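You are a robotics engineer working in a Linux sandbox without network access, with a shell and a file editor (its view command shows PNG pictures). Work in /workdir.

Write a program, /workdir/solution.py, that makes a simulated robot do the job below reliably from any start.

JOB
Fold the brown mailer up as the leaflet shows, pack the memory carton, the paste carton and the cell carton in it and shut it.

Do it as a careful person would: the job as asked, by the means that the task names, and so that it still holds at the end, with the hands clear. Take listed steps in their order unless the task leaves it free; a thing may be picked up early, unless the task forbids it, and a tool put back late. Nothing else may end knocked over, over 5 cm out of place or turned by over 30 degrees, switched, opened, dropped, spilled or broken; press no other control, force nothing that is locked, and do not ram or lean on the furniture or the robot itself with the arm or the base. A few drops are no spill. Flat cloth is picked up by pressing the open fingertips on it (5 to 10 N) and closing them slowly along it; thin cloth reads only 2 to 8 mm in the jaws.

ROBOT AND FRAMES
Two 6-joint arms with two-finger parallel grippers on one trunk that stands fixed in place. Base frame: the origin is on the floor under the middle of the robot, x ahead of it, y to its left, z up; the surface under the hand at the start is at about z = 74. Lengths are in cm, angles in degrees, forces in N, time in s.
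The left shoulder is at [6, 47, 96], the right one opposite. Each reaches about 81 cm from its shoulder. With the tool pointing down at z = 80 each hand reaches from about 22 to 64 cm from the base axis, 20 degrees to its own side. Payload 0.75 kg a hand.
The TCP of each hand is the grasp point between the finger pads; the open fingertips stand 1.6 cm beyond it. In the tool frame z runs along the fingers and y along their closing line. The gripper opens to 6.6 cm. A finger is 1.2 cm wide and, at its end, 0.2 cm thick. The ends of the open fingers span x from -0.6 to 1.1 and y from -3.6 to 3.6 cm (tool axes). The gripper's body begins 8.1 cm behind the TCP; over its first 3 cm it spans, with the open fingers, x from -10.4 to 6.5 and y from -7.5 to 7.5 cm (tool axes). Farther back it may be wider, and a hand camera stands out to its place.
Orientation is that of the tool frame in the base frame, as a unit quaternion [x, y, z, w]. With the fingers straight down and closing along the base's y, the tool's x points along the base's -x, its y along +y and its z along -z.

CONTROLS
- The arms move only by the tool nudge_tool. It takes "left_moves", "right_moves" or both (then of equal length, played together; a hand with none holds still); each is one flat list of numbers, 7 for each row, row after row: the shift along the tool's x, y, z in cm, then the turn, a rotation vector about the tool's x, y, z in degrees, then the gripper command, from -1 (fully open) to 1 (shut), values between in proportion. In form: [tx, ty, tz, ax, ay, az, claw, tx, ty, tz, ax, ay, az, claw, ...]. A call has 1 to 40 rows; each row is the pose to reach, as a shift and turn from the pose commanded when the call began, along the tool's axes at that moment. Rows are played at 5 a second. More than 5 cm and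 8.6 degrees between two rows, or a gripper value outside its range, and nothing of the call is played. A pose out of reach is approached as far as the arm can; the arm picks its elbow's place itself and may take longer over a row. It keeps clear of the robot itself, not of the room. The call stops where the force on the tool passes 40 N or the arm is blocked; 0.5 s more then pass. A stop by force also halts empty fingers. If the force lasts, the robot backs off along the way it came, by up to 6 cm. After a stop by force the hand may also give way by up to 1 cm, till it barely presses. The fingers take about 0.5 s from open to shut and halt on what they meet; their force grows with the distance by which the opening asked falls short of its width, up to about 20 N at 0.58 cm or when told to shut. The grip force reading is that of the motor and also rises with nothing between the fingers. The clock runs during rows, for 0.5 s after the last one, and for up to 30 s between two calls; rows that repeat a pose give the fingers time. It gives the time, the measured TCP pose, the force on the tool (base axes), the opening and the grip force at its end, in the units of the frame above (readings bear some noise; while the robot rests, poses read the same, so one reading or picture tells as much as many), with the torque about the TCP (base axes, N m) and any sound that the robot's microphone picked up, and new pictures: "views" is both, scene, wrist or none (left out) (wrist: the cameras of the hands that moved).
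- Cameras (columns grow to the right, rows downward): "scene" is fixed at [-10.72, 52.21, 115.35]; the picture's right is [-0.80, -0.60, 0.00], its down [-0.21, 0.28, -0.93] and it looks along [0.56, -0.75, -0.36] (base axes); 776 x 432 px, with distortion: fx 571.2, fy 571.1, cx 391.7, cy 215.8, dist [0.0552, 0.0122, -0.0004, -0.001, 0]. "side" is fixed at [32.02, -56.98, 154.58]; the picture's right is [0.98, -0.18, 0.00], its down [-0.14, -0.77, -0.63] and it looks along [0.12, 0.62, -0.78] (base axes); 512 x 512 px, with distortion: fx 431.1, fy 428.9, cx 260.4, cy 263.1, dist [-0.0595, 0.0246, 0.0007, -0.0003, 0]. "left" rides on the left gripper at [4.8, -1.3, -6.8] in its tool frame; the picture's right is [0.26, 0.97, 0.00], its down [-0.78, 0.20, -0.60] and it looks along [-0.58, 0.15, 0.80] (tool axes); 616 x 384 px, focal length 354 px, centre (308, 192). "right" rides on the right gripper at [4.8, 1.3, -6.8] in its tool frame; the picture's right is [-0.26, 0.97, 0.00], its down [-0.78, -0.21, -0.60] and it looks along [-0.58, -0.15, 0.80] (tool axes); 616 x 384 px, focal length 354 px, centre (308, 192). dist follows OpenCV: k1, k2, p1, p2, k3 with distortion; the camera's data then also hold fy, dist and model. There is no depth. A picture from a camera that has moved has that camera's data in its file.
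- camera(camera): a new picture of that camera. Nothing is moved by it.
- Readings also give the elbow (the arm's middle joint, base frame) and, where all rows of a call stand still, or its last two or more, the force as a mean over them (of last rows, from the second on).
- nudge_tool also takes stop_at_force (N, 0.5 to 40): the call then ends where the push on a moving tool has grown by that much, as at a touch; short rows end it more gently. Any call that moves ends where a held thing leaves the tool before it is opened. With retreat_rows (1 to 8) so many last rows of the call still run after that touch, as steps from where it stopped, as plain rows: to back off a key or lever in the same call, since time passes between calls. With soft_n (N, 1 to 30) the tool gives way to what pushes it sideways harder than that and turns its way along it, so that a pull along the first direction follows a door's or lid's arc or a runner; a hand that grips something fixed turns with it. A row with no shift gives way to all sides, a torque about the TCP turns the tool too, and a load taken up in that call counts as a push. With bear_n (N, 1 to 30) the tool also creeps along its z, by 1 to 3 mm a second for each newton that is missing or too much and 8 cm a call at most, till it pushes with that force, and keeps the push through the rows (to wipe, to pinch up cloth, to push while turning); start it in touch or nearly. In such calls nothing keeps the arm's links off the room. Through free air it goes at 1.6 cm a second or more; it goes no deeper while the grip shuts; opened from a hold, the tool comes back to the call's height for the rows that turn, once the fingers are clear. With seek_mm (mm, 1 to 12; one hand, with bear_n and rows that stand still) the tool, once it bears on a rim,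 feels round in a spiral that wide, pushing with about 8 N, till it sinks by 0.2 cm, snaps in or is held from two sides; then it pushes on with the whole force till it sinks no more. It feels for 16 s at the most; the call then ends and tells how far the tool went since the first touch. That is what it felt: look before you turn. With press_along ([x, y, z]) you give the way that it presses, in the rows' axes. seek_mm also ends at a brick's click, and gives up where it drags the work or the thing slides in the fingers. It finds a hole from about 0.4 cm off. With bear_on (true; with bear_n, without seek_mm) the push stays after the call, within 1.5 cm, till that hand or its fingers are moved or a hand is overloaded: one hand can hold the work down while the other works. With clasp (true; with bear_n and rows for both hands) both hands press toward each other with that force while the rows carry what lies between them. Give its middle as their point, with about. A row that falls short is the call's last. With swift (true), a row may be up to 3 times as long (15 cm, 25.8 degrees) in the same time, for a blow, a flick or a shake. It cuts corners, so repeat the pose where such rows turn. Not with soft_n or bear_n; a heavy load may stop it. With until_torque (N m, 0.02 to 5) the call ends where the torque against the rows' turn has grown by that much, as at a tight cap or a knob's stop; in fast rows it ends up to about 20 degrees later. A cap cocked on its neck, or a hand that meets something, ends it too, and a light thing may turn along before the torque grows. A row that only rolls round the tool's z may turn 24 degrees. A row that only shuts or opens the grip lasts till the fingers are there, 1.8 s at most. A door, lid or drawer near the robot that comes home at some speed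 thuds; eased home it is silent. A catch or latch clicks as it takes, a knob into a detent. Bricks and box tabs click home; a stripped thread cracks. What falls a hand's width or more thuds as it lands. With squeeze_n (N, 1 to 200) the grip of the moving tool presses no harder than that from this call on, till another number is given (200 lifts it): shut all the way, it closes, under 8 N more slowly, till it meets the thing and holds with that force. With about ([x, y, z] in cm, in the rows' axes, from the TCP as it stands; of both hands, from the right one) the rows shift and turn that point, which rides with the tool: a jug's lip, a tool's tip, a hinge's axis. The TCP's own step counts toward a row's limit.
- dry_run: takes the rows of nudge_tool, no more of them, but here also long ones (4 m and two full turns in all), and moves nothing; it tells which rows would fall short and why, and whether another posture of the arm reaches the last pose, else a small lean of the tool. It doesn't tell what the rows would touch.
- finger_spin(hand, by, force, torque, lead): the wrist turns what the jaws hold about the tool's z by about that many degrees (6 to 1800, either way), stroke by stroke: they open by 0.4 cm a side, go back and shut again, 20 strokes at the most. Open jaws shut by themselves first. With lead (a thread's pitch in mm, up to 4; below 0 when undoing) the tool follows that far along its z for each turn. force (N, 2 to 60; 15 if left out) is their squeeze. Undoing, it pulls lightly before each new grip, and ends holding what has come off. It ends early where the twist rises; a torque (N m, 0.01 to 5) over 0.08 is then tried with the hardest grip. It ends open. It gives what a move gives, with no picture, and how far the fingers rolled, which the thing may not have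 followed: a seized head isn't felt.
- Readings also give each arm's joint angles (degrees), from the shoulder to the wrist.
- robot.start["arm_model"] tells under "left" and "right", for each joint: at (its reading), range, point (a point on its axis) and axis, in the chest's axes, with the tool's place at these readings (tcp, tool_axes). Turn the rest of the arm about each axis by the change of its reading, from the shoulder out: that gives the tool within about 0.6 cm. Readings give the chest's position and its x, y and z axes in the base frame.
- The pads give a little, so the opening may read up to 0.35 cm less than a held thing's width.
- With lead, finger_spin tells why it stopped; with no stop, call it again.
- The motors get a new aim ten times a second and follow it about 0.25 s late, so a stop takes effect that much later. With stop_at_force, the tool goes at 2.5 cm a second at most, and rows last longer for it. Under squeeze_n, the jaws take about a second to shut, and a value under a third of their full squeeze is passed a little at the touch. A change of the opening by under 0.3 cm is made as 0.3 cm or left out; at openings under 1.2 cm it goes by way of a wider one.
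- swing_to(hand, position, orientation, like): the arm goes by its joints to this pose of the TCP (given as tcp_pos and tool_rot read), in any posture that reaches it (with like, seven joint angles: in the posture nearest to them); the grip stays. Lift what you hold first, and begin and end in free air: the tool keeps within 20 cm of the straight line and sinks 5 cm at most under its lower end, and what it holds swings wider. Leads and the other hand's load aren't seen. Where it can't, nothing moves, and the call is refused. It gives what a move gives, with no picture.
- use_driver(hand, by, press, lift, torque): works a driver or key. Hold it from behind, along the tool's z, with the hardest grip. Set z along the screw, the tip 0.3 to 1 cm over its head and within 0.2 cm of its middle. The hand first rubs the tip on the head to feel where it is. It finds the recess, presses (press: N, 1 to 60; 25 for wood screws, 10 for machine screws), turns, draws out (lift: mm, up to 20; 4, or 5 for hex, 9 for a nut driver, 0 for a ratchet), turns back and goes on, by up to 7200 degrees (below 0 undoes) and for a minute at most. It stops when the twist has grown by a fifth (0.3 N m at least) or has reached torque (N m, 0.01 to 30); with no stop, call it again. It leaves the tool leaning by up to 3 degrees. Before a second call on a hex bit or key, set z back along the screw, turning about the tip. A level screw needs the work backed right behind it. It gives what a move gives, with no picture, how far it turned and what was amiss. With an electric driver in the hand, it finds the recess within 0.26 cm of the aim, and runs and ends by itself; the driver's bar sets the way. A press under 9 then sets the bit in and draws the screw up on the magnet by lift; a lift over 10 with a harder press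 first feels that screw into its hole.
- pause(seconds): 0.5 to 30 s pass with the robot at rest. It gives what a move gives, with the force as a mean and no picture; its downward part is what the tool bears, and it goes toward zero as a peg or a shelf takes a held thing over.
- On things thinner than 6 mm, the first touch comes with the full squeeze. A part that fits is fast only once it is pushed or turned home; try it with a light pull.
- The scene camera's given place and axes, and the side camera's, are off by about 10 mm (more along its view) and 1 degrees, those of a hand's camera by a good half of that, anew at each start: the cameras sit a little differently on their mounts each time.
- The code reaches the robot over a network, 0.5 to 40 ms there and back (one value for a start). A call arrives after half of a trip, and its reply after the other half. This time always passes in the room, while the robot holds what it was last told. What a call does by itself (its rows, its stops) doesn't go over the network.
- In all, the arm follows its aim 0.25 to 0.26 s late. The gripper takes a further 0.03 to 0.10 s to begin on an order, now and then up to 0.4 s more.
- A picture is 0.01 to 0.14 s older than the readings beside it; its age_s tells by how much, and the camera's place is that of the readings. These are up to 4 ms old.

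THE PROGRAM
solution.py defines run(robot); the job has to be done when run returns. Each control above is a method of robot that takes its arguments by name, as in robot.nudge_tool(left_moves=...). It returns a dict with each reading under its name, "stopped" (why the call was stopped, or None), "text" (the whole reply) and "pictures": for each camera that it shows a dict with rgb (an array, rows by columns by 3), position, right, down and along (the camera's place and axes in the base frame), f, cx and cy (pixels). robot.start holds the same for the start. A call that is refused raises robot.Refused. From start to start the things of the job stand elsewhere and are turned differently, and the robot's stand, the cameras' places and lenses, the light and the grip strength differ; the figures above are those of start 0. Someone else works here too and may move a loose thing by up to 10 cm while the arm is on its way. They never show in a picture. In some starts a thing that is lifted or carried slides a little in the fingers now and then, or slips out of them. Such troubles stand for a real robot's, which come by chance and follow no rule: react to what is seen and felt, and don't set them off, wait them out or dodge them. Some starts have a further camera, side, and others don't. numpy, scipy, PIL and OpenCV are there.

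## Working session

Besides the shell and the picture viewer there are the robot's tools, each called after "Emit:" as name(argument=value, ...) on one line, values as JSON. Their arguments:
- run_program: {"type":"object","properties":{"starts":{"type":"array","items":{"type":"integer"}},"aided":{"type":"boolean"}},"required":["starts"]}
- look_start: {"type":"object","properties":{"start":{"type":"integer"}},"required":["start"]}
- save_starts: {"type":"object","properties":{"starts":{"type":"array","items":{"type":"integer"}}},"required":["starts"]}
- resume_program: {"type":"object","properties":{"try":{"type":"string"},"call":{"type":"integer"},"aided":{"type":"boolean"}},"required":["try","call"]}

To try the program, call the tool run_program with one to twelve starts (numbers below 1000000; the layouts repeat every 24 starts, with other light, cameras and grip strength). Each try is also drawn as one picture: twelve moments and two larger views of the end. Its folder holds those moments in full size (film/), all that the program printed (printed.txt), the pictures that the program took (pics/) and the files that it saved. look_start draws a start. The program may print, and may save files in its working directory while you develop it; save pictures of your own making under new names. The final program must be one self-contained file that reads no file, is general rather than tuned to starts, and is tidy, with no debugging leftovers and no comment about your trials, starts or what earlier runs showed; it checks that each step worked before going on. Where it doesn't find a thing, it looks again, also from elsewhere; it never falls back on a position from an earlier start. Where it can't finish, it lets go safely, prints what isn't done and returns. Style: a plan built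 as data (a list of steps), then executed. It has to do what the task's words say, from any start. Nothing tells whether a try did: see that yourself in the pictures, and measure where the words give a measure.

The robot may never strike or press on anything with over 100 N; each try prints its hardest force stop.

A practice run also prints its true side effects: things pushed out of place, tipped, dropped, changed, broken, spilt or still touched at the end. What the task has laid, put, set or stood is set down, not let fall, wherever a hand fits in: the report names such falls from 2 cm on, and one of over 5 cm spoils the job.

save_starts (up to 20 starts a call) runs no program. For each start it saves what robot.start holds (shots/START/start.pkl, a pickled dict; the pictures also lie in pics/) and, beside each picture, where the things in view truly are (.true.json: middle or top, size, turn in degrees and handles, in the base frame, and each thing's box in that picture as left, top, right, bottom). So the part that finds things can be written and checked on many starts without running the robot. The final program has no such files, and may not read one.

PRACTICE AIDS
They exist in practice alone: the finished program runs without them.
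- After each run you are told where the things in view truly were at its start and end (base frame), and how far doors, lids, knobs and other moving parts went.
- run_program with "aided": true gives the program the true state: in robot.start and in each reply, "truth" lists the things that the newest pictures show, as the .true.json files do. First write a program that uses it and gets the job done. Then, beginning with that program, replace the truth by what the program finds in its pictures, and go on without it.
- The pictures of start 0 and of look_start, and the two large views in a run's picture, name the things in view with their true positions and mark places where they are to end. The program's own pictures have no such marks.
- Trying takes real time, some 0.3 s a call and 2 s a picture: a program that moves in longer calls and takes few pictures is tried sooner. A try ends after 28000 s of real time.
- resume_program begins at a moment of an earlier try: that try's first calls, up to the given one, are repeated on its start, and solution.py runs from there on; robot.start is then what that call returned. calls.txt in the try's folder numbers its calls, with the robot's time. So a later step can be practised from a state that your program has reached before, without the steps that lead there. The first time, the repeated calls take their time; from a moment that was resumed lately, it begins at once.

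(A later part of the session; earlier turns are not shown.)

```bash
cd /workdir && cat src/core.py src/model.py
```

```text
"""Folds the brown mailer, packs the three cartons in it and shuts it."""
import re
from contextlib import contextmanager, suppress
from copy import copy
from dataclasses import dataclass, field, replace
from functools import partial
from itertools import product
from typing import Callable

import cv2
import numpy as np
from scipy.ndimage import map_coordinates
from scipy.spatial.transform import Rotation

# ---------------------------------------------------------------- geometry

TABLE = 74.0
SIDES = {"left": 1, "right": -1}
OTHER = {"left": "right", "right": "left"}


class Failed(Exception):
    """A step did not come out as it should."""


class Unreachable(Failed):
    """No way was found to make a move."""


class Stopped(Failed):
    """The robot ended a move early."""


def vec(*values):
    return np.array(values, float)


def unit(v):
    return np.asarray(v, float) / np.linalg.norm(v)


def sin(degrees):
    return np.sin(np.radians(degrees))


def cos(degrees):
    return np.cos(np.radians(degrees))


def wrap(degrees):
    return (degrees + 180) % 360 - 180


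def rot_x(a):
    c, s = cos(a), sin(a)
    return np.array([[1, 0, 0], [0, c, -s], [0, s, c]])


def rot_y(a):
    c, s = cos(a), sin(a)
    return np.array([[c, 0, s], [0, 1, 0], [-s, 0, c]])


def rot_z(a):
    c, s = cos(a), sin(a)
    return np.array([[c, -s, 0], [s, c, 0], [0, 0, 1]])


def rot(vector):
    return Rotation.from_rotvec(vector, degrees=True).as_matrix()


def turn_between(a, b):
    """Rotation vector in degrees, in the axes of a, that leads from a to b."""
    return Rotation.from_matrix(a.T @ b).as_rotvec(degrees=True)


def heading(azimuth):
    return vec(cos(azimuth), sin(azimuth), 0)


def facing(along, closing):
    """Tool axes with the fingers `along`, closing as nearly along `closing` as may be."""
    y = unit(closing - along * (closing @ along))
    return np.column_stack([np.cross(y, along), y, along])


def aim(azimuth, tilt, camera):
    """Tool axes: down with the hand camera toward the azimuth `camera`, then
    tilted so that the fingertips lead toward `azimuth`."""
    x = heading(camera)
    down = np.column_stack([x, np.cross([0, 0, -1], x), [0, 0, -1]])
    return rot(heading(azimuth - 90) * tilt) @ down


# ---------------------------------------------------------------- the arms

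UPPER_ARM = vec(5.955, 0, 30)
FOREARM = 30.0
WRIST_TO_TCP = 19.97
OPEN = 6.6
JOINT_LOW = vec(-170, -100, 16, -172, 6, -172)
JOINT_HIGH = vec(170, 68, 174, 172, 123, 172)
JOINT_ROOM = vec(20, 6, 14, 50, 14, 25)
JOINT_STIFFNESS = vec(43, 265, 227, 10, 37, 10.4)
LAG_FORWARD = vec(0.12, 0.45, 0.35, 0.0, 0.25, 0.3)
LAG_BACKWARD = vec(0.05, -0.8, -0.5, -0.4, -0.25, -0.2)

# Balls (x, y, z, radius) about the TCP that have to stay off the robot's base,
# the base's front edge (x, z), and the gripper's corners that may meet the table.
HAND_BALLS = np.array([[x, y * s, z, r] for s in (1, -1) for x, y, z, r in (
    (0, 0, 2.2, 2.4), (0, 3.6, -4.6, 3.9), (0, 5.2, -8.6, 3.6), (5.4, 1.4, -8, 1.5),
    (-10, 1, -11.1, 2.3), (-0.6, 0, -18.4, 4.8), (0, 0, -14, 4.2), (0.2, 3.5, -0.2, 2.1))])
BASE_EDGE = vec(16.7, 82.3)
HAND_CORNERS = np.array([[x, y * s, z] for s in (1, -1) for x, y, z in (
    (2, 7.5, -8.1), (-2, 7.5, -8.1), (6.3, 2.5, -7.5), (-11, 3, -11))])


def shoulder(side):
    return vec(6, 47 * SIDES[side], 96)


def forward(side, q, jacobian=False):
    """TCP position and tool axes for six joint angles."""
    g, root = -SIDES[side], shoulder(side)
    waist = rot_z(g * q[0])
    upper = waist @ rot_y(q[1])
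    lower = upper @ rot_y(q[2])
    rolled = lower @ rot_z(g * q[3])
    hand = rolled @ rot_y(q[4])
    elbow = root + upper @ UPPER_ARM
    wrist = elbow + lower[:, 2] * FOREARM
    tcp = wrist + hand[:, 2] * WRIST_TO_TCP
    if not jacobian:
        return tcp, hand @ rot_z(g * q[5])
    axes = np.array([g * waist[:, 2], waist[:, 1], upper[:, 1],
                     g * lower[:, 2], rolled[:, 1], g * hand[:, 2]])
    return axes, np.array([root, root, elbow, wrist, wrist, wrist])


def inverse(side, tcp, axes):
    """Joint angles, elbow up, for a tool pose; None beyond the arm's length."""
    g, length = -SIDES[side], np.linalg.norm(UPPER_ARM)
    wrist = tcp - axes[:, 2] * WRIST_TO_TCP - shoulder(side)
    bend = (wrist @ wrist - length ** 2 - FOREARM ** 2) / (2 * FOREARM * length)
    if abs(bend) > 1:
        return None
    bend = np.degrees(np.arccos(bend))
    crank = np.degrees(np.arctan2(UPPER_ARM[0], UPPER_ARM[2]))
    waist = np.degrees(np.arctan2(wrist[1], wrist[0]))
    lift = np.degrees(np.arctan2(np.hypot(*wrist[:2]), wrist[2])
                      - np.arctan2(FOREARM * sin(bend), length + FOREARM * cos(bend))) - crank
    w = (rot_z(waist) @ rot_y(lift + bend + crank)).T @ axes
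    hand = np.degrees([g * np.arctan2(w[1, 2], w[0, 2]), np.arccos(np.clip(w[2, 2], -1, 1)),
                       g * np.arctan2(w[2, 1], -w[2, 0])])
    return np.r_[g * waist, lift, bend + crank, hand]


@dataclass
class Hand:
    """Where a hand is to be. `tip` is the point between the fingertips, or,
    with `finger` = +-1, the inner edge of the fingertip on that side of the
    tool's y. `push` is the force to put on what the tip touches."""
    tip: np.ndarray
    axes: np.ndarray
    width: float = 0.0
    finger: int = 0
    push: np.ndarray = field(default_factory=lambda: np.zeros(3))
    shut: bool = False

    @property
    def lever(self):
        return self.axes @ vec(0.31, self.finger * self.width / 2, 1.6)

    @property
    def tcp(self):
        return self.tip - self.lever

    @property
    def claw(self):
        return 1.0 if self.shut else float(np.clip(1 - 2 * self.width / OPEN, -1, 1))

    def by_finger(self, finger):
        other = replace(self, finger=finger)
        return replace(other, tip=self.tcp + other.lever)

    def moved(self, shift, **changes):
        return replace(self, tip=self.tip + shift, **changes)

    def raised(self, height, **changes):
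        return self.moved(vec(0, 0, height), push=np.zeros(3), **changes)

    def backed(self, distance, **changes):
        return self.moved(-self.axes[:, 2] * distance, push=np.zeros(3), **changes)

    def pushing(self, force):
        """The same pose, bearing down with this force."""
        return replace(self, push=vec(0, 0, -force))

    def opened(self, width):
        return replace(self.by_finger(0), width=width, shut=False, push=np.zeros(3))

    def toward(self, end, part):
        """The pose that lies this part of the way to `end`."""
        start = self.by_finger(end.finger)
        return replace(end, tip=start.tip + (end.tip - start.tip) * part,
                       axes=start.axes @ rot(turn_between(start.axes, end.axes) * part),
                       width=start.width + (end.width - start.width) * part,
                       push=start.push + (end.push - start.push) * part)


def camera_pose(picture):
    axes = np.column_stack([picture["right"], picture["down"], picture["along"]])
    return vec(*picture["position"]), Rotation.from_matrix(axes).as_matrix()


class Arm:
    """One arm: how its readings differ from the truth, and what it was last told."""

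    def __init__(self, side, reading):
        self.side = side
        self.offset = np.zeros(6)
        self.shift = np.zeros(3)
        self.drift = np.zeros(6)
        self.take(reading)
        self.restart()
        (tcp, tool), (eye, axes) = self.read, camera_pose(reading["pictures"][side])
        self.lens = tool.T @ (eye - tcp), tool.T @ axes

    def take(self, reading):
        self.read = (vec(*reading[self.side + "_tcp_pos"]),
                     Rotation.from_quat(reading[self.side + "_tool_rot"]).as_matrix())
        self.width = reading[self.side + "_grip_width"]
        self.force = vec(*reading[self.side + "_wrist_force"])

    def restart(self, shut=False):
        """After a stop the robot's command is the pose that it measures."""
        self.command = self.read
        self.goal = replace(self.now(), shut=shut)

    def true_pose(self, read):
        tcp, axes = forward(self.side, inverse(self.side, *read) + self.offset)
        return tcp + self.shift, axes

    def now(self, finger=0):
        tcp, axes = self.true_pose(self.read)
        hand = Hand(tcp, axes, self.width, finger)
        return hand.moved(hand.lever)

    def joints(self, hand):
        """True joint angles for a pose, or None where the arm can't take it."""
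        q = inverse(self.side, hand.tcp - self.shift, hand.axes)
        if q is None or (q - self.offset < JOINT_LOW).any() or (q - self.offset > JOINT_HIGH).any():
            return None
        return q

    def ease(self, hands):
        """How well the arm can follow these poses: below 0 not at all, 1 with room to spare."""
        worst, last = 1.0, None
        for hand in hands:
            q = inverse(self.side, hand.tcp - self.shift, hand.axes)
            if q is None:
                return -9.0
            q, tcp = q - self.offset, hand.tcp
            gap = (tcp + HAND_BALLS[:, :3] @ hand.axes.T)[:, ::2] - BASE_EDGE
            base = np.linalg.norm(np.maximum(gap, 0), axis=1) + np.minimum(gap.max(1), 0)
            table = tcp[2] + (HAND_CORNERS @ hand.axes[2]).min() - TABLE
            worst = min(worst, *(np.minimum(q - JOINT_LOW, JOINT_HIGH - q) / JOINT_ROOM),
                        ((base - HAND_BALLS[:, 3]).min() - 0.5) / 2, (table - 0.5) / 1.5)
            if last is not None and np.abs(q - last).max() > 150:
                return -9.0
            last = q
        return worst

    def flight(self, start, goal, count=None):
        """Poses from start to goal by way of the joints, never below the tip's straight line."""
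        start, last = start.by_finger(goal.finger), self.joints(goal)
        first = inverse(self.side, start.tcp - self.shift, start.axes)
        if first is None or last is None:
            raise Failed(f"the {self.side} arm can't reach {goal.tip.round(1)}")
        count = count or 1 + int(max(np.abs(last - first).max() / 7, np.linalg.norm(goal.tip - start.tip) / 4))
        poses = []
        for part in np.arange(1, count + 1) / count:
            tcp, axes = forward(self.side, first + (last - first) * part)
            hand = replace(goal, tip=tcp + self.shift, axes=axes)
            hand = hand.moved(hand.lever)
            poses.append(hand.raised(max(start.toward(goal, part).tip[2] - hand.tip[2], 0)))
        return poses

    def give(self, q, hand):
        """How far the soft joints must be led on to exert the hand's push."""
        axes, points = forward(self.side, q, jacobian=True)
        torque = (np.cross(hand.tip - points, hand.push) * axes).sum(1) / 100
        return np.degrees(torque / JOINT_STIFFNESS)

    def commands(self, hands):
        """Poses to ask for so that the arm truly passes through these."""
        last = inverse(self.side, self.goal.tcp - self.shift, self.goal.axes)
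        last = last + self.give(last, self.goal)
        poses, drift = [], self.drift
        for hand in hands:
            q = self.joints(hand)
            if q is None:
                raise Failed(f"the {self.side} arm can't reach {hand.tip.round(1)}")
            q = q + self.give(q, hand)
            drift = np.clip(drift + wrap(q - last) / 0.1, -1, 1)
            lag = (LAG_FORWARD + LAG_BACKWARD + drift * (LAG_FORWARD - LAG_BACKWARD)) / 2
            poses.append(forward(self.side, q - self.offset + lag))
            last = q
        self.drift = drift
        return poses


class Body:
    """Both arms, moved by true fingertip poses in the base frame."""

    def __init__(self, robot):
        self.robot = robot
        self.reply = robot.start
        self.arms = {side: Arm(side, robot.start) for side in SIDES}
        self.clicks = 0
        self.carrying = False

    def __getitem__(self, side):
        return self.arms[side]

    def note(self, reply):
        self.reply = reply
        for arm in self.arms.values():
            arm.take(reply)
        self.clicks += "click" in reply["text"]

    def wait(self, seconds):
        self.note(self.robot.pause(seconds=seconds))

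    def choose(self, side, poses, *choices, room=lambda hands: 1):
        """The first values among the choices with which `poses` comes easily to the arm.
        `room` rates the poses' distance from other things as Arm.ease does the joints'."""
        best = (-np.inf, None)
        for ranks in product(*(range(len(values)) for values in choices)):
            values, handicap = [options[rank] for options, rank in zip(choices, ranks)], 0.04 * sum(ranks)
            if 1 - handicap > best[0]:
                ease = self[side].ease(hands := poses(*values))
                if ease > 0 and (ease := min(ease, room(hands))) > 0 and ease - handicap > best[0]:
                    best = (ease - handicap, values)
        if best[1] is None:
            raise Unreachable(f"the {side} arm can't reach {hands[-1].tip.round(1)}")
        return best[1]

    def move(self, step=3.0, turn=7.0, dwell=0, squeeze=None, swift=False, **ways):
        """Leads each hand named through its list of poses, in step with the other."""
        ways = {side: way if isinstance(way, list) else [way] for side, way in ways.items()}
        rows = {side: [self[side].goal] for side in ways}
        for k in range(max(map(len, ways.values()))):
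            legs = {side: (rows[side][-1], way[min(k, len(way) - 1)]) for side, way in ways.items()}
            count = max(max(np.linalg.norm(b.tip - a.by_finger(b.finger).tip) / step,
                            np.linalg.norm(turn_between(a.axes, b.axes)) / turn,
                            np.linalg.norm(b.push - a.push) / 5, 1) for a, b in legs.values())
            count = int(np.ceil(count - 1e-6))
            for side, (a, b) in legs.items():
                rows[side] += [a.toward(b, (i + 1) / count) for i in range(count)]
        self.play({side: way[1:] + way[-1:] * dwell for side, way in rows.items()}, squeeze, swift)

    def play(self, rows, squeeze=None, swift=False):
        """Sends rows of hand poses. Where card merely slides in the fingers the
        robot stops and drops both hands' aims; they are then taken up again."""
        poses = {side: self[side].commands(way) for side, way in rows.items()}
        todo = [{side: (*poses[side][k], way[k]) for side, way in rows.items()}
                for k in range(len(next(iter(rows.values()))))]
        options = {name: value for name, value in (("squeeze_n", squeeze), ("swift", swift)) if value}
        slides = 0
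        while todo:
            todo = self.split(todo, 3 if swift else 1)
            aims = {side: (*arm.command, arm.goal) for side, arm in self.arms.items()}
            try:
                self.send(todo[:40], options)
                todo = todo[40:]
            except Stopped as stop:
                row, slides = re.search(r"row (\d+).*left the tool", str(stop)), slides + 1
                if row is None or slides > 3 or self.carrying:
                    raise
                todo = [{**aims, **step} for step in todo[max(int(row[1]) - 1, 0):]]

    def split(self, todo, stride):
        """The same way in rows that are short enough for the robot."""
        last, plan = {side: arm.command for side, arm in self.arms.items()}, []
        for step in todo:
            legs = {side: (tcp - last[side][0], turn_between(last[side][1], axes))
                    for side, (tcp, axes, _) in step.items()}
            count = 1 + int(max(max(np.linalg.norm(shift) / 4.9, np.linalg.norm(turn) / 8.5)
                                for shift, turn in legs.values()) / stride)
            plan += [{side: (last[side][0] + shift * part, last[side][1] @ rot(turn * part), step[side][2])
                      for side, (shift, turn) in legs.items()} for part in np.arange(1, count + 1) / count]
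            last = step
        return plan

    def send(self, plan, options):
        call = dict(options)
        for side in plan[0]:
            origin, frame = self[side].command
            call[side + "_moves"] = [
                float(value) for tcp, axes, hand in (row[side] for row in plan)
                for value in (*frame.T @ (tcp - origin), *turn_between(frame, axes), hand.claw)]
        try:
            self.note(self.robot.nudge_tool(**call))
        except self.robot.Refused as refusal:
            raise Failed(str(refusal)) from refusal
        text = self.reply["text"]
        why = self.reply["stopped"] or next(
            (words for words in ("out of reach", "meet the robot") if words in text), None)
        if why:
            for side, arm in self.arms.items():
                arm.restart(arm.goal.shut or any(row[side][2].shut for row in plan if side in row))
            raise Stopped(str(why))
        for side, (tcp, axes, hand) in plan[-1].items():
            self[side].command, self[side].goal = (tcp, axes), hand

    def swing(self, dwell=0, **goals):
        """Takes each hand named through free air to its goal."""
        count = max(len(self[side].flight(self[side].goal, goal)) for side, goal in goals.items())
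        rows = {side: self[side].flight(self[side].goal, goal, count) for side, goal in goals.items()}
        self.play({side: way + way[-1:] * dwell for side, way in rows.items()})


class Frame:
    """Axes in which poses are written. Mirrored axes turn the left hand's poses into the right hand's."""

    def __init__(self, origin, axes):
        self.origin, self.axes = origin, axes
        self.sign = int(np.sign(np.linalg.det(axes)))

    def __call__(self, tip, axes, width=0.0, finger=0, push=(0, 0, 0), shut=False):
        return Hand(self.origin + self.axes @ tip, self.axes @ axes * (1, self.sign, 1),
                    width, finger * self.sign, self.axes @ push, shut)


# ---------------------------------------------------------------- the things
# The mailer's frame lies on the table under the middle of its floor: x points to the
# lid, y to the left. All outlines are those of the flat blank.

CARD = 0.3
WALL_X, WALL_HEIGHT, LID_LENGTH = 5.15, 6.3, 9.94
SIDE_Y, EAR_Y, WING_Y = 8.82, 8.5, 7.71
TOP_Y, INNER_Y, EDGE_Y = 15.13, 15.82, 21.8


def mirrored(half):
    return half + [(x, -y) for x, y in half[::-1]]


class Face:
    """A flat convex piece of a thing, with points spread along its edges and over it."""

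    def __init__(self, outline, thickness, spacing):
        corners = np.array(outline, float)
        sides = np.roll(corners, -1, 0) - corners
        lengths = np.linalg.norm(sides, axis=1)
        normals = sides[:, ::-1] * (1, -1) / lengths[:, None]
        self.normals = normals * np.sign(((corners - corners.mean(0)) * normals).sum(1))[:, None]
        self.limits = (corners * self.normals).sum(1)
        self.thickness = thickness
        self.corners = np.c_[corners, np.full(len(corners), thickness / 2)]
        self.rim, self.outward = np.array([
            ((*corner + side * along / length, thickness / 2), (*normal, 0))
            for corner, side, length, normal in zip(corners, sides, lengths, self.normals) if length > 0.9
            for along in np.linspace(0.3, length - 0.3, max(2, int(length / spacing)))]).swapaxes(0, 1)
        grid = corners.mean(0) + np.mgrid[-4:5, -4:5].reshape(2, -1).T * 4 * spacing
        grid = grid[self.holds(grid, -0.2)]
        self.spread = np.c_[grid, np.full(len(grid), thickness / 2)]

    def holds(self, points, margin=0.0):
        return (points[:, :2] @ self.normals.T <= self.limits + margin).all(1)


class Thing:
    """Something made of faces. `place` is x, y, turn, lift, pitch and roll."""
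    halo = np.zeros((0, 3))

    def __init__(self, name, place):
        self.name = name
        self.place = np.r_[place, np.zeros(6 - len(place))].astype(float)

    @property
    def origin(self):
        return vec(self.place[0], self.place[1], TABLE + self.place[3])

    @property
    def axes(self):
        return rot_z(self.place[2]) @ rot_y(self.place[4]) @ rot_x(self.place[5])

    def point(self, *own):
        return self.origin + self.axes @ own

    def at(self, *place):
        """A likeness of the thing at another place."""
        other = copy(self)
        Thing.__init__(other, self.name, place)
        return other

    def gather(self, kind):
        """The faces' corners, rim or spread points in the base frame."""
        return np.vstack([getattr(self.faces[name], kind) @ axes.T + shift
                          for name, (axes, shift) in self.frames().items()])

    def pierce(self, eye, points):
        """For rays from the eye through the points: how far along them (1 at the
        point) the first face lies, and that face's normal."""
        first, normal = np.full(len(points), np.inf), np.zeros((len(points), 3))
        for name, (axes, shift) in self.frames().items():
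            face, start, way = self.faces[name], (eye - shift) @ axes, (points - eye) @ axes
            far = (face.thickness / 2 - start[2]) / np.where(way[:, 2] == 0, 1e-9, way[:, 2])
            hit = (far > 0) & (far < first) & face.holds(start + way * far[:, None], 0.1)
            first[hit], normal[hit] = far[hit], axes[:, 2]
        return first, normal


def panels():
    """name: (parent, a point of the crease, the way out from it, outline)."""
    table = {
        "floor": (None, (0, 0), (1, 0), mirrored([(-5.15, 8.82), (5.15, 8.82)])),
        "front wall": ("floor", (-5.15, 0), (-1, 0), mirrored([(-11.37, 8.5), (-5.15, 8.5)])),
        "back wall": ("floor", (5.15, 0), (1, 0), mirrored([(5.15, 8.5), (11.45, 8.5)])),
        "lid": ("back wall", (11.45, 0), (1, 0), mirrored([(11.45, 7.71), (21.39, 7.71)])),
        "tuck": ("lid", (21.39, 0), (1, 0), mirrored([(21.39, 7.22), (25, 7.2), (26.42, 6.62), (27.02, 5.2)]))}
    ear = [(5.5, 8.5), (5.5, 12.6), (5.75, 13.05), (9.6, 13.05), (11.1, 10.7), (11.2, 8.5)]
    for side, s in SIDES.items():
        for name, parent, y, outline in (
                ("front ear", "front wall", EAR_Y, [(-x, y) for x, y in ear]),
                ("back ear", "back wall", EAR_Y, ear),
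                ("wing", "lid", WING_Y, [(11.75, 7.71), (11.8, 8.5), (12.3, 9.7), (13.7, 11.4), (16, 13),
                                         (19, 13), (20.72, 7.71)]),
                ("outer wall", "floor", SIDE_Y, [(-5.3, 8.82), (-5.3, 15.13), (5.3, 15.13), (5.3, 8.82)]),
                ("wall top", f"{side} outer wall", TOP_Y,
                 [(-4.95, 15.13), (-4.91, 15.82), (4.91, 15.82), (4.95, 15.13)]),
                ("inner wall", f"{side} wall top", INNER_Y,
                 [(-4.91, 15.82), (-4.6, 21.8), (4.6, 21.8), (4.91, 15.82)])):
            table[f"{side} {name}"] = (parent, (0, s * y), (0, s), [(x, s * y) for x, y in outline])
    return table


PANELS = panels()
CREASES = list(PANELS)[1:]


class Mailer(Thing):
    """Where the mailer lies, and how far each crease is folded (degrees)."""
    faces = {name: Face(panel[3], CARD, 0.7) for name, panel in PANELS.items()}

    def __init__(self, place, folds=()):
        super().__init__("mailer", place)
        self.folds = {**dict.fromkeys(PANELS, 0.0), **dict(folds)}

    def at(self, *place):
        return Mailer(place, self.folds)

    def folded(self, folds):
        return Mailer(self.place, {**self.folds, **folds})

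    def frames(self):
        """For each panel, axes and shift that take points of the flat blank to where it has them."""
        frames = {"floor": (self.axes, self.origin)}
        for name, (parent, crease, out, _) in PANELS.items():
            if parent:
                axes, shift = frames[parent]
                hinge = vec(*crease, CARD / 2)
                fold = rot_x(out[1] * self.folds[name]) if out[1] else rot_y(-out[0] * self.folds[name])
                frames[name] = axes @ fold, shift + axes @ (hinge - fold @ hinge)
        return frames


# ---------------------------------------------------------------- the cartons

CARTONS = {"memory": vec(8.2, 4.2, 1.6), "paste": vec(9.0, 2.6, 1.8), "cell": vec(5.2, 3.6, 1.6)}


class Carton(Thing):
    """A small box; its frame lies under its middle, with x along its length."""

    def __init__(self, name, place, size=None):
        super().__init__(name, place)
        self.size = CARTONS[name] if size is None else size
        self.faces, self.sides = {}, {}
        self.halo = np.array([(self.size / 2 + (2, 2, 0)) * (i, j, 1) for i, j in product((-1, 0, 1), repeat=2) if i or j])
        for k, sign in product(range(3), (1, -1)):
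            axes = np.roll(np.eye(3), 2 - k, 1) * (1, sign, sign)
            a, b, depth = np.abs(self.size @ axes) / 2
            self.faces[k, sign] = Face(mirrored([(-a, b), (a, b)]), 0, 0.35)
            self.sides[k, sign] = axes, axes[:, 2] * depth + vec(0, 0, self.size[2] / 2)

    def frames(self):
        own, origin = self.axes, self.origin
        return {name: (own @ axes, origin + own @ shift) for name, (axes, shift) in self.sides.items()}
```

```bash
cd /workdir && cat src/sight.py src/bench.py
```

```text
# ---------------------------------------------------------------- seeing

# How much a pixel is like a thing, from log(red / green) and log(green / blue):
# the least of some linear measures, about 0 on the table and 1 on the thing.
TINTS = {"mailer": ((2.2, 2.2, -0.3), (3.3, -3.3, 2.2)),
         "memory": ((-2.6, 0, -0.1), (0, 3.3, 0.2)),
         "paste": ((0, -2.6, 0), (-3.3, 0, 0.2)),
         "cell": ((-2.6, 2.6, -0.7), (4, 0, 0.8))}

# In the tool's axes: a finger's edges (y from its pad) and the gripper's boxes.
FINGER_EDGES = np.array([((0.8, 0.26, 1.6), (1.59, 1.74, -2.09)),
                         ((-0.17, 0, 1.6), (-1.49, 0.36, -2.09)),
                         ((-0.17, 0, 1.6), (0.8, 0, 1.6))])
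FINGER_HULL = np.array([*product((-0.3, 0.9), (-0.1, 0.4), (1.7,)), *product((-2.9, 2.5), (0, 3.2), (-5.5, -8))])
GRIPPER_BOXES = [np.array(list(product(*box))) for box in (
    ((-3.5, 3.5), (-8, 8), (-8, -11)), ((-4, 4), (-4, 4), (-8, -22)),
    ((3, 7), (-4, 4), (-6.5, -10.5)), ((-12, -3), (-3.5, 3.5), (-10, -15)))]
CUBE = np.array(list(product((-1, 1), repeat=3)))


class View:
    """One picture. `mount` turns (degrees) and shifts the camera in its own axes,
    from where the robot believes it to where it is."""

    def __init__(self, name, picture, body, mount):
        self.picture, self.mount, self.arm = picture, mount, body.arms.get(name)
        self.given = camera_pose(picture)
        self.focal = vec(picture["f"], picture.get("fy", picture["f"]))
        self.centre = vec(picture["cx"], picture["cy"])
        self.bulge = picture.get("dist", (0, 0))[:2]
        if self.arm:
            tool = self.given[1] @ self.arm.lens[1].T
            self.read = self.arm.read = self.given[0] - tool @ self.arm.lens[0], tool
            self.width = self.arm.width
        self.pixels = cv2.GaussianBlur(picture["rgb"], (0, 0), 0.7)
        self.postures = [(arm, arm.read, arm.width) for arm in body.arms.values()]
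        self.masked = self.robot_mask()

    def pose(self):
        eye, axes = self.given
        if self.arm:
            tcp, tool = self.arm.true_pose(self.read)
            carry = tool @ self.read[1].T
            eye, axes = tcp + carry @ (eye - self.read[0]), carry @ axes
        return eye + axes @ self.mount[3:], axes @ rot(self.mount[:3])

    def project(self, points, pose=None):
        eye, axes = pose or self.pose()
        local = (points - eye) @ axes
        flat = local[..., :2] / np.maximum(local[..., 2:], 0.5)
        square = np.minimum((flat ** 2).sum(-1, keepdims=True), 1.5)
        return flat * (1 + square * (self.bulge[0] + square * self.bulge[1])) * self.focal + self.centre

    def robot_mask(self):
        """Where the robot itself is in the picture."""
        mask, pose = np.zeros(self.pixels.shape[:2], np.uint8), self.pose()
        for arm, read, width in self.postures:
            tcp, axes = arm.true_pose(read)
            parts = [FINGER_HULL * (1, s, 1) + (0, s * width / 2, 0) for s in (1, -1)]
            parts = [tcp + part @ axes.T for part in parts + GRIPPER_BOXES * (arm is not self.arm)]
            if arm is not self.arm:
                joints = forward(arm.side, inverse(arm.side, *read), jacobian=True)[1]
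                parts += [np.vstack([joints[k] + 4 * CUBE, joints[k + 1] + 4 * CUBE]) for k in (1, 2)]
            for part in parts:
                if ((part - pose[0]) @ pose[1][:, 2]).max() > 1:
                    hull = cv2.convexHull(self.project(part, pose).clip(-2e4, 2e4).astype(np.int32))
                    cv2.fillConvexPoly(mask, hull, 1)
        return cv2.dilate(mask, np.ones((7, 7))) > 0

    def colours(self):
        """Logarithms of the brightness, of red / green and of green / blue."""
        red, green, blue = np.log(self.pixels.astype(np.float32) + 10).transpose(2, 0, 1)
        return (red + green + blue) / 3, red - green, green - blue

    def layer(self, name):
        """The likeness to a thing, or "light"; not a number where the robot is."""
        light, a, b = self.colours()
        if name != "light":
            light = np.minimum(*(i * a + j * b + k for i, j, k in TINTS[name])).clip(-0.3, 1.5)
        return np.where(self.masked, np.nan, light)


def read_off(layer, pixels, order=1):
    return map_coordinates(layer, [pixels[..., 1], pixels[..., 0]], order=order, cval=np.nan)


def find_steps(layer, pixels, normals, reach, signed=True):
    """Looks along each normal, `reach` pixels either way, for the layer's best step
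    down. Gives its place along the normal, and its height (nan where unseen)."""
    stride = np.maximum(reach / 12, 0.5)
    line = pixels[:, None] + normals[:, None] * (np.arange(-15, 16) * stride[:, None])[..., None]
    values = read_off(layer, line)
    steps, places = values[:, :-6] - values[:, 6:], np.arange(-12, 13)
    unseen = np.isnan(steps[:, 10:15]).any(1)
    steps = np.nan_to_num(steps if signed else np.abs(steps))
    best = np.argmax(steps * np.exp(-(places * stride[:, None] / reach[:, None]) ** 2), 1)
    height = steps[np.arange(len(best)), best]
    weight = (steps - 0.6 * height[:, None]).clip(0) * (np.abs(places - places[best, None]) < 6)
    return (weight * places).sum(1) / (weight.sum(1) + 1e-9) * stride, np.where(unseen, np.nan, height)


class Sighting:
    """The edges of a thing in one view; `others` are things that may hide it."""
    doubt = 0.2

    def __init__(self, view, thing, others=()):
        self.view, self.thing, self.others = view, thing, others
        self.tint, self.light = view.layer(thing.name), view.layer("light")
        self.depends = [thing.place, getattr(thing, "folds", None), view.mount]
        self.depends += [view.arm.offset, view.arm.shift] if view.arm else []

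    def points(self):
        return self.thing.gather("rim")[self.chosen] + self.margin

    def predict(self):
        """Picks the rim points that are in sight, and the way across the edge at each."""
        thing, eye = self.thing, self.view.pose()[0]
        frames = thing.frames()
        points = thing.gather("rim")
        names = np.repeat(np.arange(len(frames)), [len(thing.faces[name].rim) for name in frames])
        normal = np.array([axes[:, 2] for axes, _ in frames.values()])[names]
        outward = np.vstack([thing.faces[name].outward @ axes.T for name, (axes, _) in frames.items()])
        far = np.linalg.norm(points - eye, axis=1)
        across = np.cross(np.cross(normal, outward), points - eye)
        across *= (np.sign((across * outward).sum(1)) / (np.linalg.norm(across, axis=1) + 1e-9))[:, None]
        front = np.min([other.pierce(eye, points)[0] for other in (thing, *self.others)], 0)
        behind, its_normal = thing.pierce(eye, points + 0.45 * across)
        outer = np.isinf(behind)
        unlike = (np.abs((normal * its_normal).sum(1)) < 0.85) | ((behind - 1) * far > 2.5)
        chosen = ((front - 1) * far > -0.3) & (outer | unlike & isinstance(thing, Mailer))
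        away = ((points - eye) * outward).sum(1) > 0
        lift = np.sign((normal * across).sum(1)) * away * CARD / 2 * isinstance(thing, Mailer)
        self.chosen, self.margin = chosen, (normal * lift[:, None])[chosen]
        self.across, self.outer, self.face = across[chosen], outer[chosen], names[chosen]

    def steps(self, reach):
        place, height = find_steps(self.tint, self.pixels, self.normals, reach)
        inner, rise = find_steps(self.light, self.pixels, self.normals, reach, signed=False)
        return np.where(self.outer, place, inner), np.where(self.outer, height / 0.3, rise / 0.12)

    def match(self, reach):
        """Finds each edge within `reach` cm of where it is expected."""
        self.predict()
        points, pose = self.points(), self.view.pose()
        self.pixels = self.view.project(points, pose)
        slope = (self.view.project(points + 0.05 * self.across, pose) - self.pixels) / 0.05
        self.scale = np.linalg.norm(slope, axis=1).clip(0.1)
        self.normals = slope / self.scale[:, None]
        self.place, self.strength = self.steps(np.maximum(reach * self.scale, 2.5))
        self.strength[(points - pose[0]) @ pose[1][:, 2] < 3] = np.nan
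        self.found = self.strength > 1
        self.target = (self.pixels * self.normals).sum(1) + self.place
        self.noise = np.hypot(1.2, self.doubt * self.scale) * np.where(self.outer, 1, 2)
        self.slack = np.maximum(0.6, reach * self.scale / self.noise / 3)[self.found]

    def misses(self):
        miss = (self.view.project(self.points()) * self.normals).sum(1) - self.target
        return (miss / self.noise)[self.found]

    def votes(self):
        """For each edge point in sight, from 1 where the picture has it to -1 where not."""
        self.match(2 * self.doubt)
        near = np.exp(-(self.place / np.hypot(2, 1.5 * self.doubt * self.scale)) ** 2)
        return np.nan_to_num(self.strength.clip(0, 2) * near - 1) * np.where(self.outer, 1, 0.5)


class FingerSighting(Sighting):
    """A hand's own fingers in its camera: they tell how the camera sits."""
    doubt = 0.0

    def __init__(self, view):
        self.view, self.depends = view, [view.mount]
        self.light = -view.colours()[0]
        rim, way = [], []
        for s, (a, b) in product((1, -1), FINGER_EDGES):
            along = np.linspace(0.1, 0.9, int(2 + 4 * np.linalg.norm(b - a)))[:, None]
            rim.append((a + (b - a) * along + (0, view.width / 2, 0)) * (1, s, 1))
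            way.append(np.tile((b - a) * (1, s, 1), (len(along), 1)))
        self.rim, self.way = np.vstack(rim), np.vstack(way)
        self.middle = np.sign(self.rim * (0, 1, 0)) * (view.width / 2 + 0.3) + (0.25, 0, -0.5)
        self.outer = np.ones(len(self.rim), bool)

    def points(self):
        tcp, axes = self.view.arm.true_pose(self.view.read)
        return tcp + self.rim @ axes.T

    def predict(self):
        axes = self.view.arm.true_pose(self.view.read)[1]
        across = np.cross(self.way @ axes.T, self.points() - self.view.pose()[0])
        sign = np.sign((across * ((self.rim - self.middle) @ axes.T)).sum(1))
        self.across = across * (sign / np.linalg.norm(across, axis=1))[:, None]

    def steps(self, reach):
        place, height = find_steps(self.light, self.pixels, self.normals, reach)
        return place, height / 0.2


def unknown(values, spreads, keys=None, expected=None):
    """Names entries of an array or dict as open to fitting, within about `spreads`."""
    keys = range(len(spreads)) if keys is None else keys
    return [(values, key, values[key] if expected is None else expected, spread)
            for key, spread in zip(keys, spreads)]


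def adjust(sightings, unknowns, reaches):
    """Changes the unknowns, in place, till the edges lie where the pictures have
    them. Gives how uncertain each one remains."""
    firm = np.array([spread for *_, spread in unknowns], float) ** -2
    for reach in reaches:
        for sighting in sightings:
            sighting.match(reach)
        for _ in range(2):
            curvature = np.diag(firm)
            slope = firm * [values[key] - expected for values, key, expected, _ in unknowns]
            for sighting in sightings:
                misses = sighting.misses()
                rates = np.zeros((len(unknowns), len(misses)))
                for rate, (values, key, *_) in zip(rates, unknowns):
                    if len(misses) and any(values is used for used in sighting.depends):
                        values[key] += 0.01
                        rate[:] = (sighting.misses() - misses) / 0.01
                        values[key] -= 0.01
                weighted = rates / (sighting.slack / 0.6) ** 2 / (1 + (misses / sighting.slack) ** 2)
                curvature += weighted @ rates.T
                slope += weighted @ misses
            for (values, key, *_), change in zip(unknowns, np.linalg.solve(curvature, slope)):
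                values[key] -= change
    return np.sqrt(np.diag(np.linalg.inv(curvature)))


def agreement(sightings):
    return sum(sighting.votes().sum() for sighting in sightings)


def share(sightings):
    """Which part of the outline that should be in sight is there in the pictures."""
    votes = np.concatenate([sighting.votes()[sighting.outer & np.isfinite(sighting.strength)]
                            for sighting in sightings])
    return (np.sum(votes > -0.3) + 2) / (len(votes) + 6)


def adjust_from(starts, sightings, unknowns, reaches):
    """Adjusts from each of several starts, given as changes of the first unknowns,
    and keeps what agrees best with the pictures."""
    def put(numbers):
        for (values, key, *_), number in zip(unknowns, numbers):
            values[key] = number

    first, results = vec(*(values[key] for values, key, *_ in unknowns)), []
    for start in starts:
        put(first + np.pad(start, (0, len(first) - len(start))))
        adjust(sightings, unknowns, reaches)
        results.append((agreement(sightings), [values[key] for values, key, *_ in unknowns]))
    put(max(results)[1])


def scan(sightings, values, key, choices):
    """Sets one value to the choice that agrees best with the pictures."""
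    scores = []
    for values[key] in choices:
        scores.append(agreement(sightings))
    values[key] = float(choices[np.argmax(scores)])


def search(thing, views, xs, ys, turns):
    """Puts the thing at the place, among those given, where the pictures show most
    of its colour on it and least around it. Gives that place's score."""
    grid = np.stack(np.meshgrid(xs, ys, thing.origin[2], indexing="ij"), -1)
    inside = (thing.gather("spread") - thing.origin) @ rot_z(thing.place[2])
    scores = np.zeros((len(turns), len(xs), len(ys)))
    for view in views:
        tint, pose = (view.layer(thing.name) / 0.8).clip(0, 1), view.pose()
        for score, turn in zip(scores, turns):
            on, off = (np.nan_to_num(read_off(tint, view.project(grid + points @ rot_z(turn).T, pose), 0) - even)
                       .sum(2) / max(len(points), 1) for points, even in ((inside, 0.5), (thing.halo, 0)))
            score += (on - off + cv2.dilate(on - off, np.ones((3, 3)))) / 2
    turn, i, j = np.unravel_index(scores.argmax(), scores.shape)
    thing.place[:] = xs[i], ys[j], turns[turn], 0, 0, 0
    return scores


# ---------------------------------------------------------------- the bench

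# Where the mailer's floor lies best for both arms.
WORK = vec(41, -10, 0)

# Poses of a left hand about that place: its tip and its aim.
SURVEY = (((-2, 23, 24), (0, 5, 180)), ((-5, 25, 24), (180, 20, 180)), ((-2, 17, 15), (-90, 28, 180)),
          ((-4, 15, 14), (-100, 36, 150)), ((-2, 21, 19), (-90, 10, 90)), ((4, 21, 22), (-80, 25, 25)))
STAND_BY = ((-4, 21, 18), (-95, 27, 140))


def frame_at(place, side):
    """Axes on the table, mirrored so that y points to that hand's side."""
    return Frame(vec(*place[:2], TABLE), rot_z(place[2]) * (1, SIDES[side], 1))


def stand_by_pose(side):
    """Where a hand is out of the way and sees its side of the mailer."""
    tip, angles = STAND_BY
    return frame_at(WORK, side)(tip, aim(*angles), OPEN)


def near(place, goal, slack=1.0):
    return np.hypot(*place[:2] - goal[:2]) < 1.3 * slack and abs(wrap(place[2] - goal[2])) < 4 * slack


class Bench:
    """What is known of the things on the table, and the means to look at them."""

    def __init__(self, robot):
        self.body = Body(robot)
        self.mounts = {name: np.zeros(6) for name in robot.start["pictures"]}
        self.mailer = Mailer(WORK)
        self.cartons = {name: Carton(name, WORK) for name in CARTONS}
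        self.table = self.tables = self.flat_place = self.holder = None
        self.gauges, self.blanks = [], []
        self.locked = set()

    @property
    def folds(self):
        return self.mailer.folds

    def view(self, name):
        reply = self.body.robot.camera(camera=name)
        return View(name, reply["pictures"][name], self.body, self.mounts[name])

    def stand_by(self, *sides):
        self.body.swing(dwell=3, **{side: stand_by_pose(side) for side in sides})

    def step_aside(self, side):
        """Leaves the whole table to the other hand."""
        self.body.swing(**{side: frame_at((0, 0, 0), side)((36, 40, 24), aim(-90, 15, 140), OPEN)})

    def survey(self):
        """Pictures of the table from the fixed cameras and from several places with each hand."""
        views = []
        for tip, angles in SURVEY:
            self.body.swing(dwell=3, **{side: frame_at(WORK, side)(tip, aim(*angles), OPEN) for side in SIDES})
            views += [self.view(name) for name in (SIDES if views else self.mounts)]
        self.stand_by(*SIDES)
        return views + [self.view(side) for side in SIDES]

    def find_mounts(self, views):
        """Learns from the fingers in the pictures how each hand's camera sits."""
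        self.gauges, self.blanks = [], []
        for side in SIDES:
            fingers = [FingerSighting(view) for view in views if view.arm is self.body[side]][1:4]
            unknowns = unknown(self.mounts[side], (0.5, 0.5, 0.8, 0.5, 0.5, 0.5), (3, 4, 5, 0, 1, 2), 0)
            adjust_from(0.6 * CUBE, fingers, unknowns, (1, 1, 0.6, 0.4, 0.25, 0.15, 0.1, 0.1))
            self.gauges += fingers
        for view in views:
            view.masked = view.robot_mask()

    def calibrate(self, views, reaches):
        """Fits the arms' and cameras' errors to pictures of the flat blank. True if all then agree."""
        blanks = self.blanks + [self.mailer.at(*self.mailer.place[:3])]
        sightings = [Sighting(view, blanks[-1], self.cartons.values()) for view in views]
        unknowns = [entry for blank in blanks for entry in unknown(blank.place, (9, 9, 20))]
        for name, mount in self.mounts.items():
            unknowns += unknown(mount, (0.5,) * 5 + (0.8,) if name in SIDES else (1,) * 5 + (1.5,), expected=0)
        for arm in self.body.arms.values():
            unknowns += unknown(arm.offset, (0.7, 0.7, 0.7, 3, 3, 3), expected=0)
            unknowns += unknown(arm.shift, (0.7, 0.7, 0.2), expected=0)
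        adjust(self.gauges + sightings, unknowns, reaches)
        for arm in self.body.arms.values():
            arm.goal = arm.now()
        self.mailer.place[:] = blanks[-1].place
        sound = sum(share([sighting]) < 0.5 for sighting in sightings) < 3
        if sound:
            self.gauges, self.blanks = self.gauges + sightings, blanks
        return sound

    def find_carton(self, name, views, centre=WORK, span=50):
        """Seeks a carton within `span` of a place. True if its edges are there."""
        carton, steps = self.cartons[name], np.arange(-span, span, 1.5)
        xs, ys = centre[0] + steps, centre[1] + steps
        search(carton, views, xs[(xs > 18) & (xs < 80)], ys, np.arange(0, 180, 22.5))
        return self.fit_carton(name, views, (0, 45, 90, 135))

    def fit_carton(self, name, views, turns=(0,), spreads=(40, 3, 3), reaches=(2, 1.5, 1, 0.7, 0.5, 0.3)):
        carton = self.cartons[name]
        others = [self.mailer] + [other for other in self.cartons.values() if other is not carton]
        sightings = [Sighting(view, carton, others) for view in views]
        adjust_from(np.c_[list(turns)], sightings, unknown(carton.place, spreads, (2, 0, 1, 3, 4, 5)), reaches)
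        return share(sightings) > 0.5

    def look_at_carton(self, name, side):
        """Brings a carton's place up to date, and looks about for it where it has gone."""
        before, views = self.cartons[name].place.copy(), [self.view(side)]
        if self.fit_carton(name, views):
            return
        views += [self.view(camera) for camera in self.mounts if camera != side]
        if not (self.find_carton(name, views, before, 15) or self.find_carton(name, self.survey())):
            self.cartons[name].place[:] = before
            raise Failed(f"the {name} carton isn't in sight")

    def look_at_load(self, name, side):
        """Sees how a carton sits in the fingers."""
        if not self.fit_carton(name, [self.view(side)], spreads=(3, 1, 1, 0.7, 8, 2)):
            raise Failed(f"the {name} carton doesn't sit well in the fingers")

    def inspect(self, *outcomes, cameras=None):
        """Brings the mailer's place and folds up to date. Each outcome is a likely
        state of the creases that have just been worked; these may lie anywhere."""
        self.track([self.view(name) for name in cameras or self.mounts], outcomes or [{}])

    def confirm(self, *sides):
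        """A last look before a hand touches the mailer."""
        before = self.mailer.place.copy()
        self.inspect(cameras=(*sides, "scene"))
        if not near(self.mailer.place, before):
            raise Failed("the mailer has been moved")

    def track(self, views, outcomes):
        mailer, fits = self.mailer, []
        sightings = [Sighting(view, mailer, self.cartons.values()) for view in views]
        place, folds = mailer.place.copy(), dict(mailer.folds)
        for outcome in outcomes:
            mailer.place[:] = place
            mailer.folds.update({**folds, **outcome})
            unknowns = unknown(mailer.place, (3, 3, 10))
            unknowns += unknown(mailer.folds, [30 if name in outcome else 4 for name in CREASES], CREASES)
            adjust(sightings, unknowns[:3], (3, 2, 1.5))
            for name in outcome:
                scan(sightings, mailer.folds, name, np.arange(0, 121, 6))
            adjust(sightings, unknowns, (1.5, 1, 0.7, 0.5, 0.4))
            fits.append((agreement(sightings), mailer.place.copy(), dict(mailer.folds)))
        _, mailer.place[:], folds = max(fits, key=lambda fit: fit[0])
        mailer.folds.update(folds)
        if share(sightings) < 0.5:
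            raise Failed("the mailer isn't where it should be")
```

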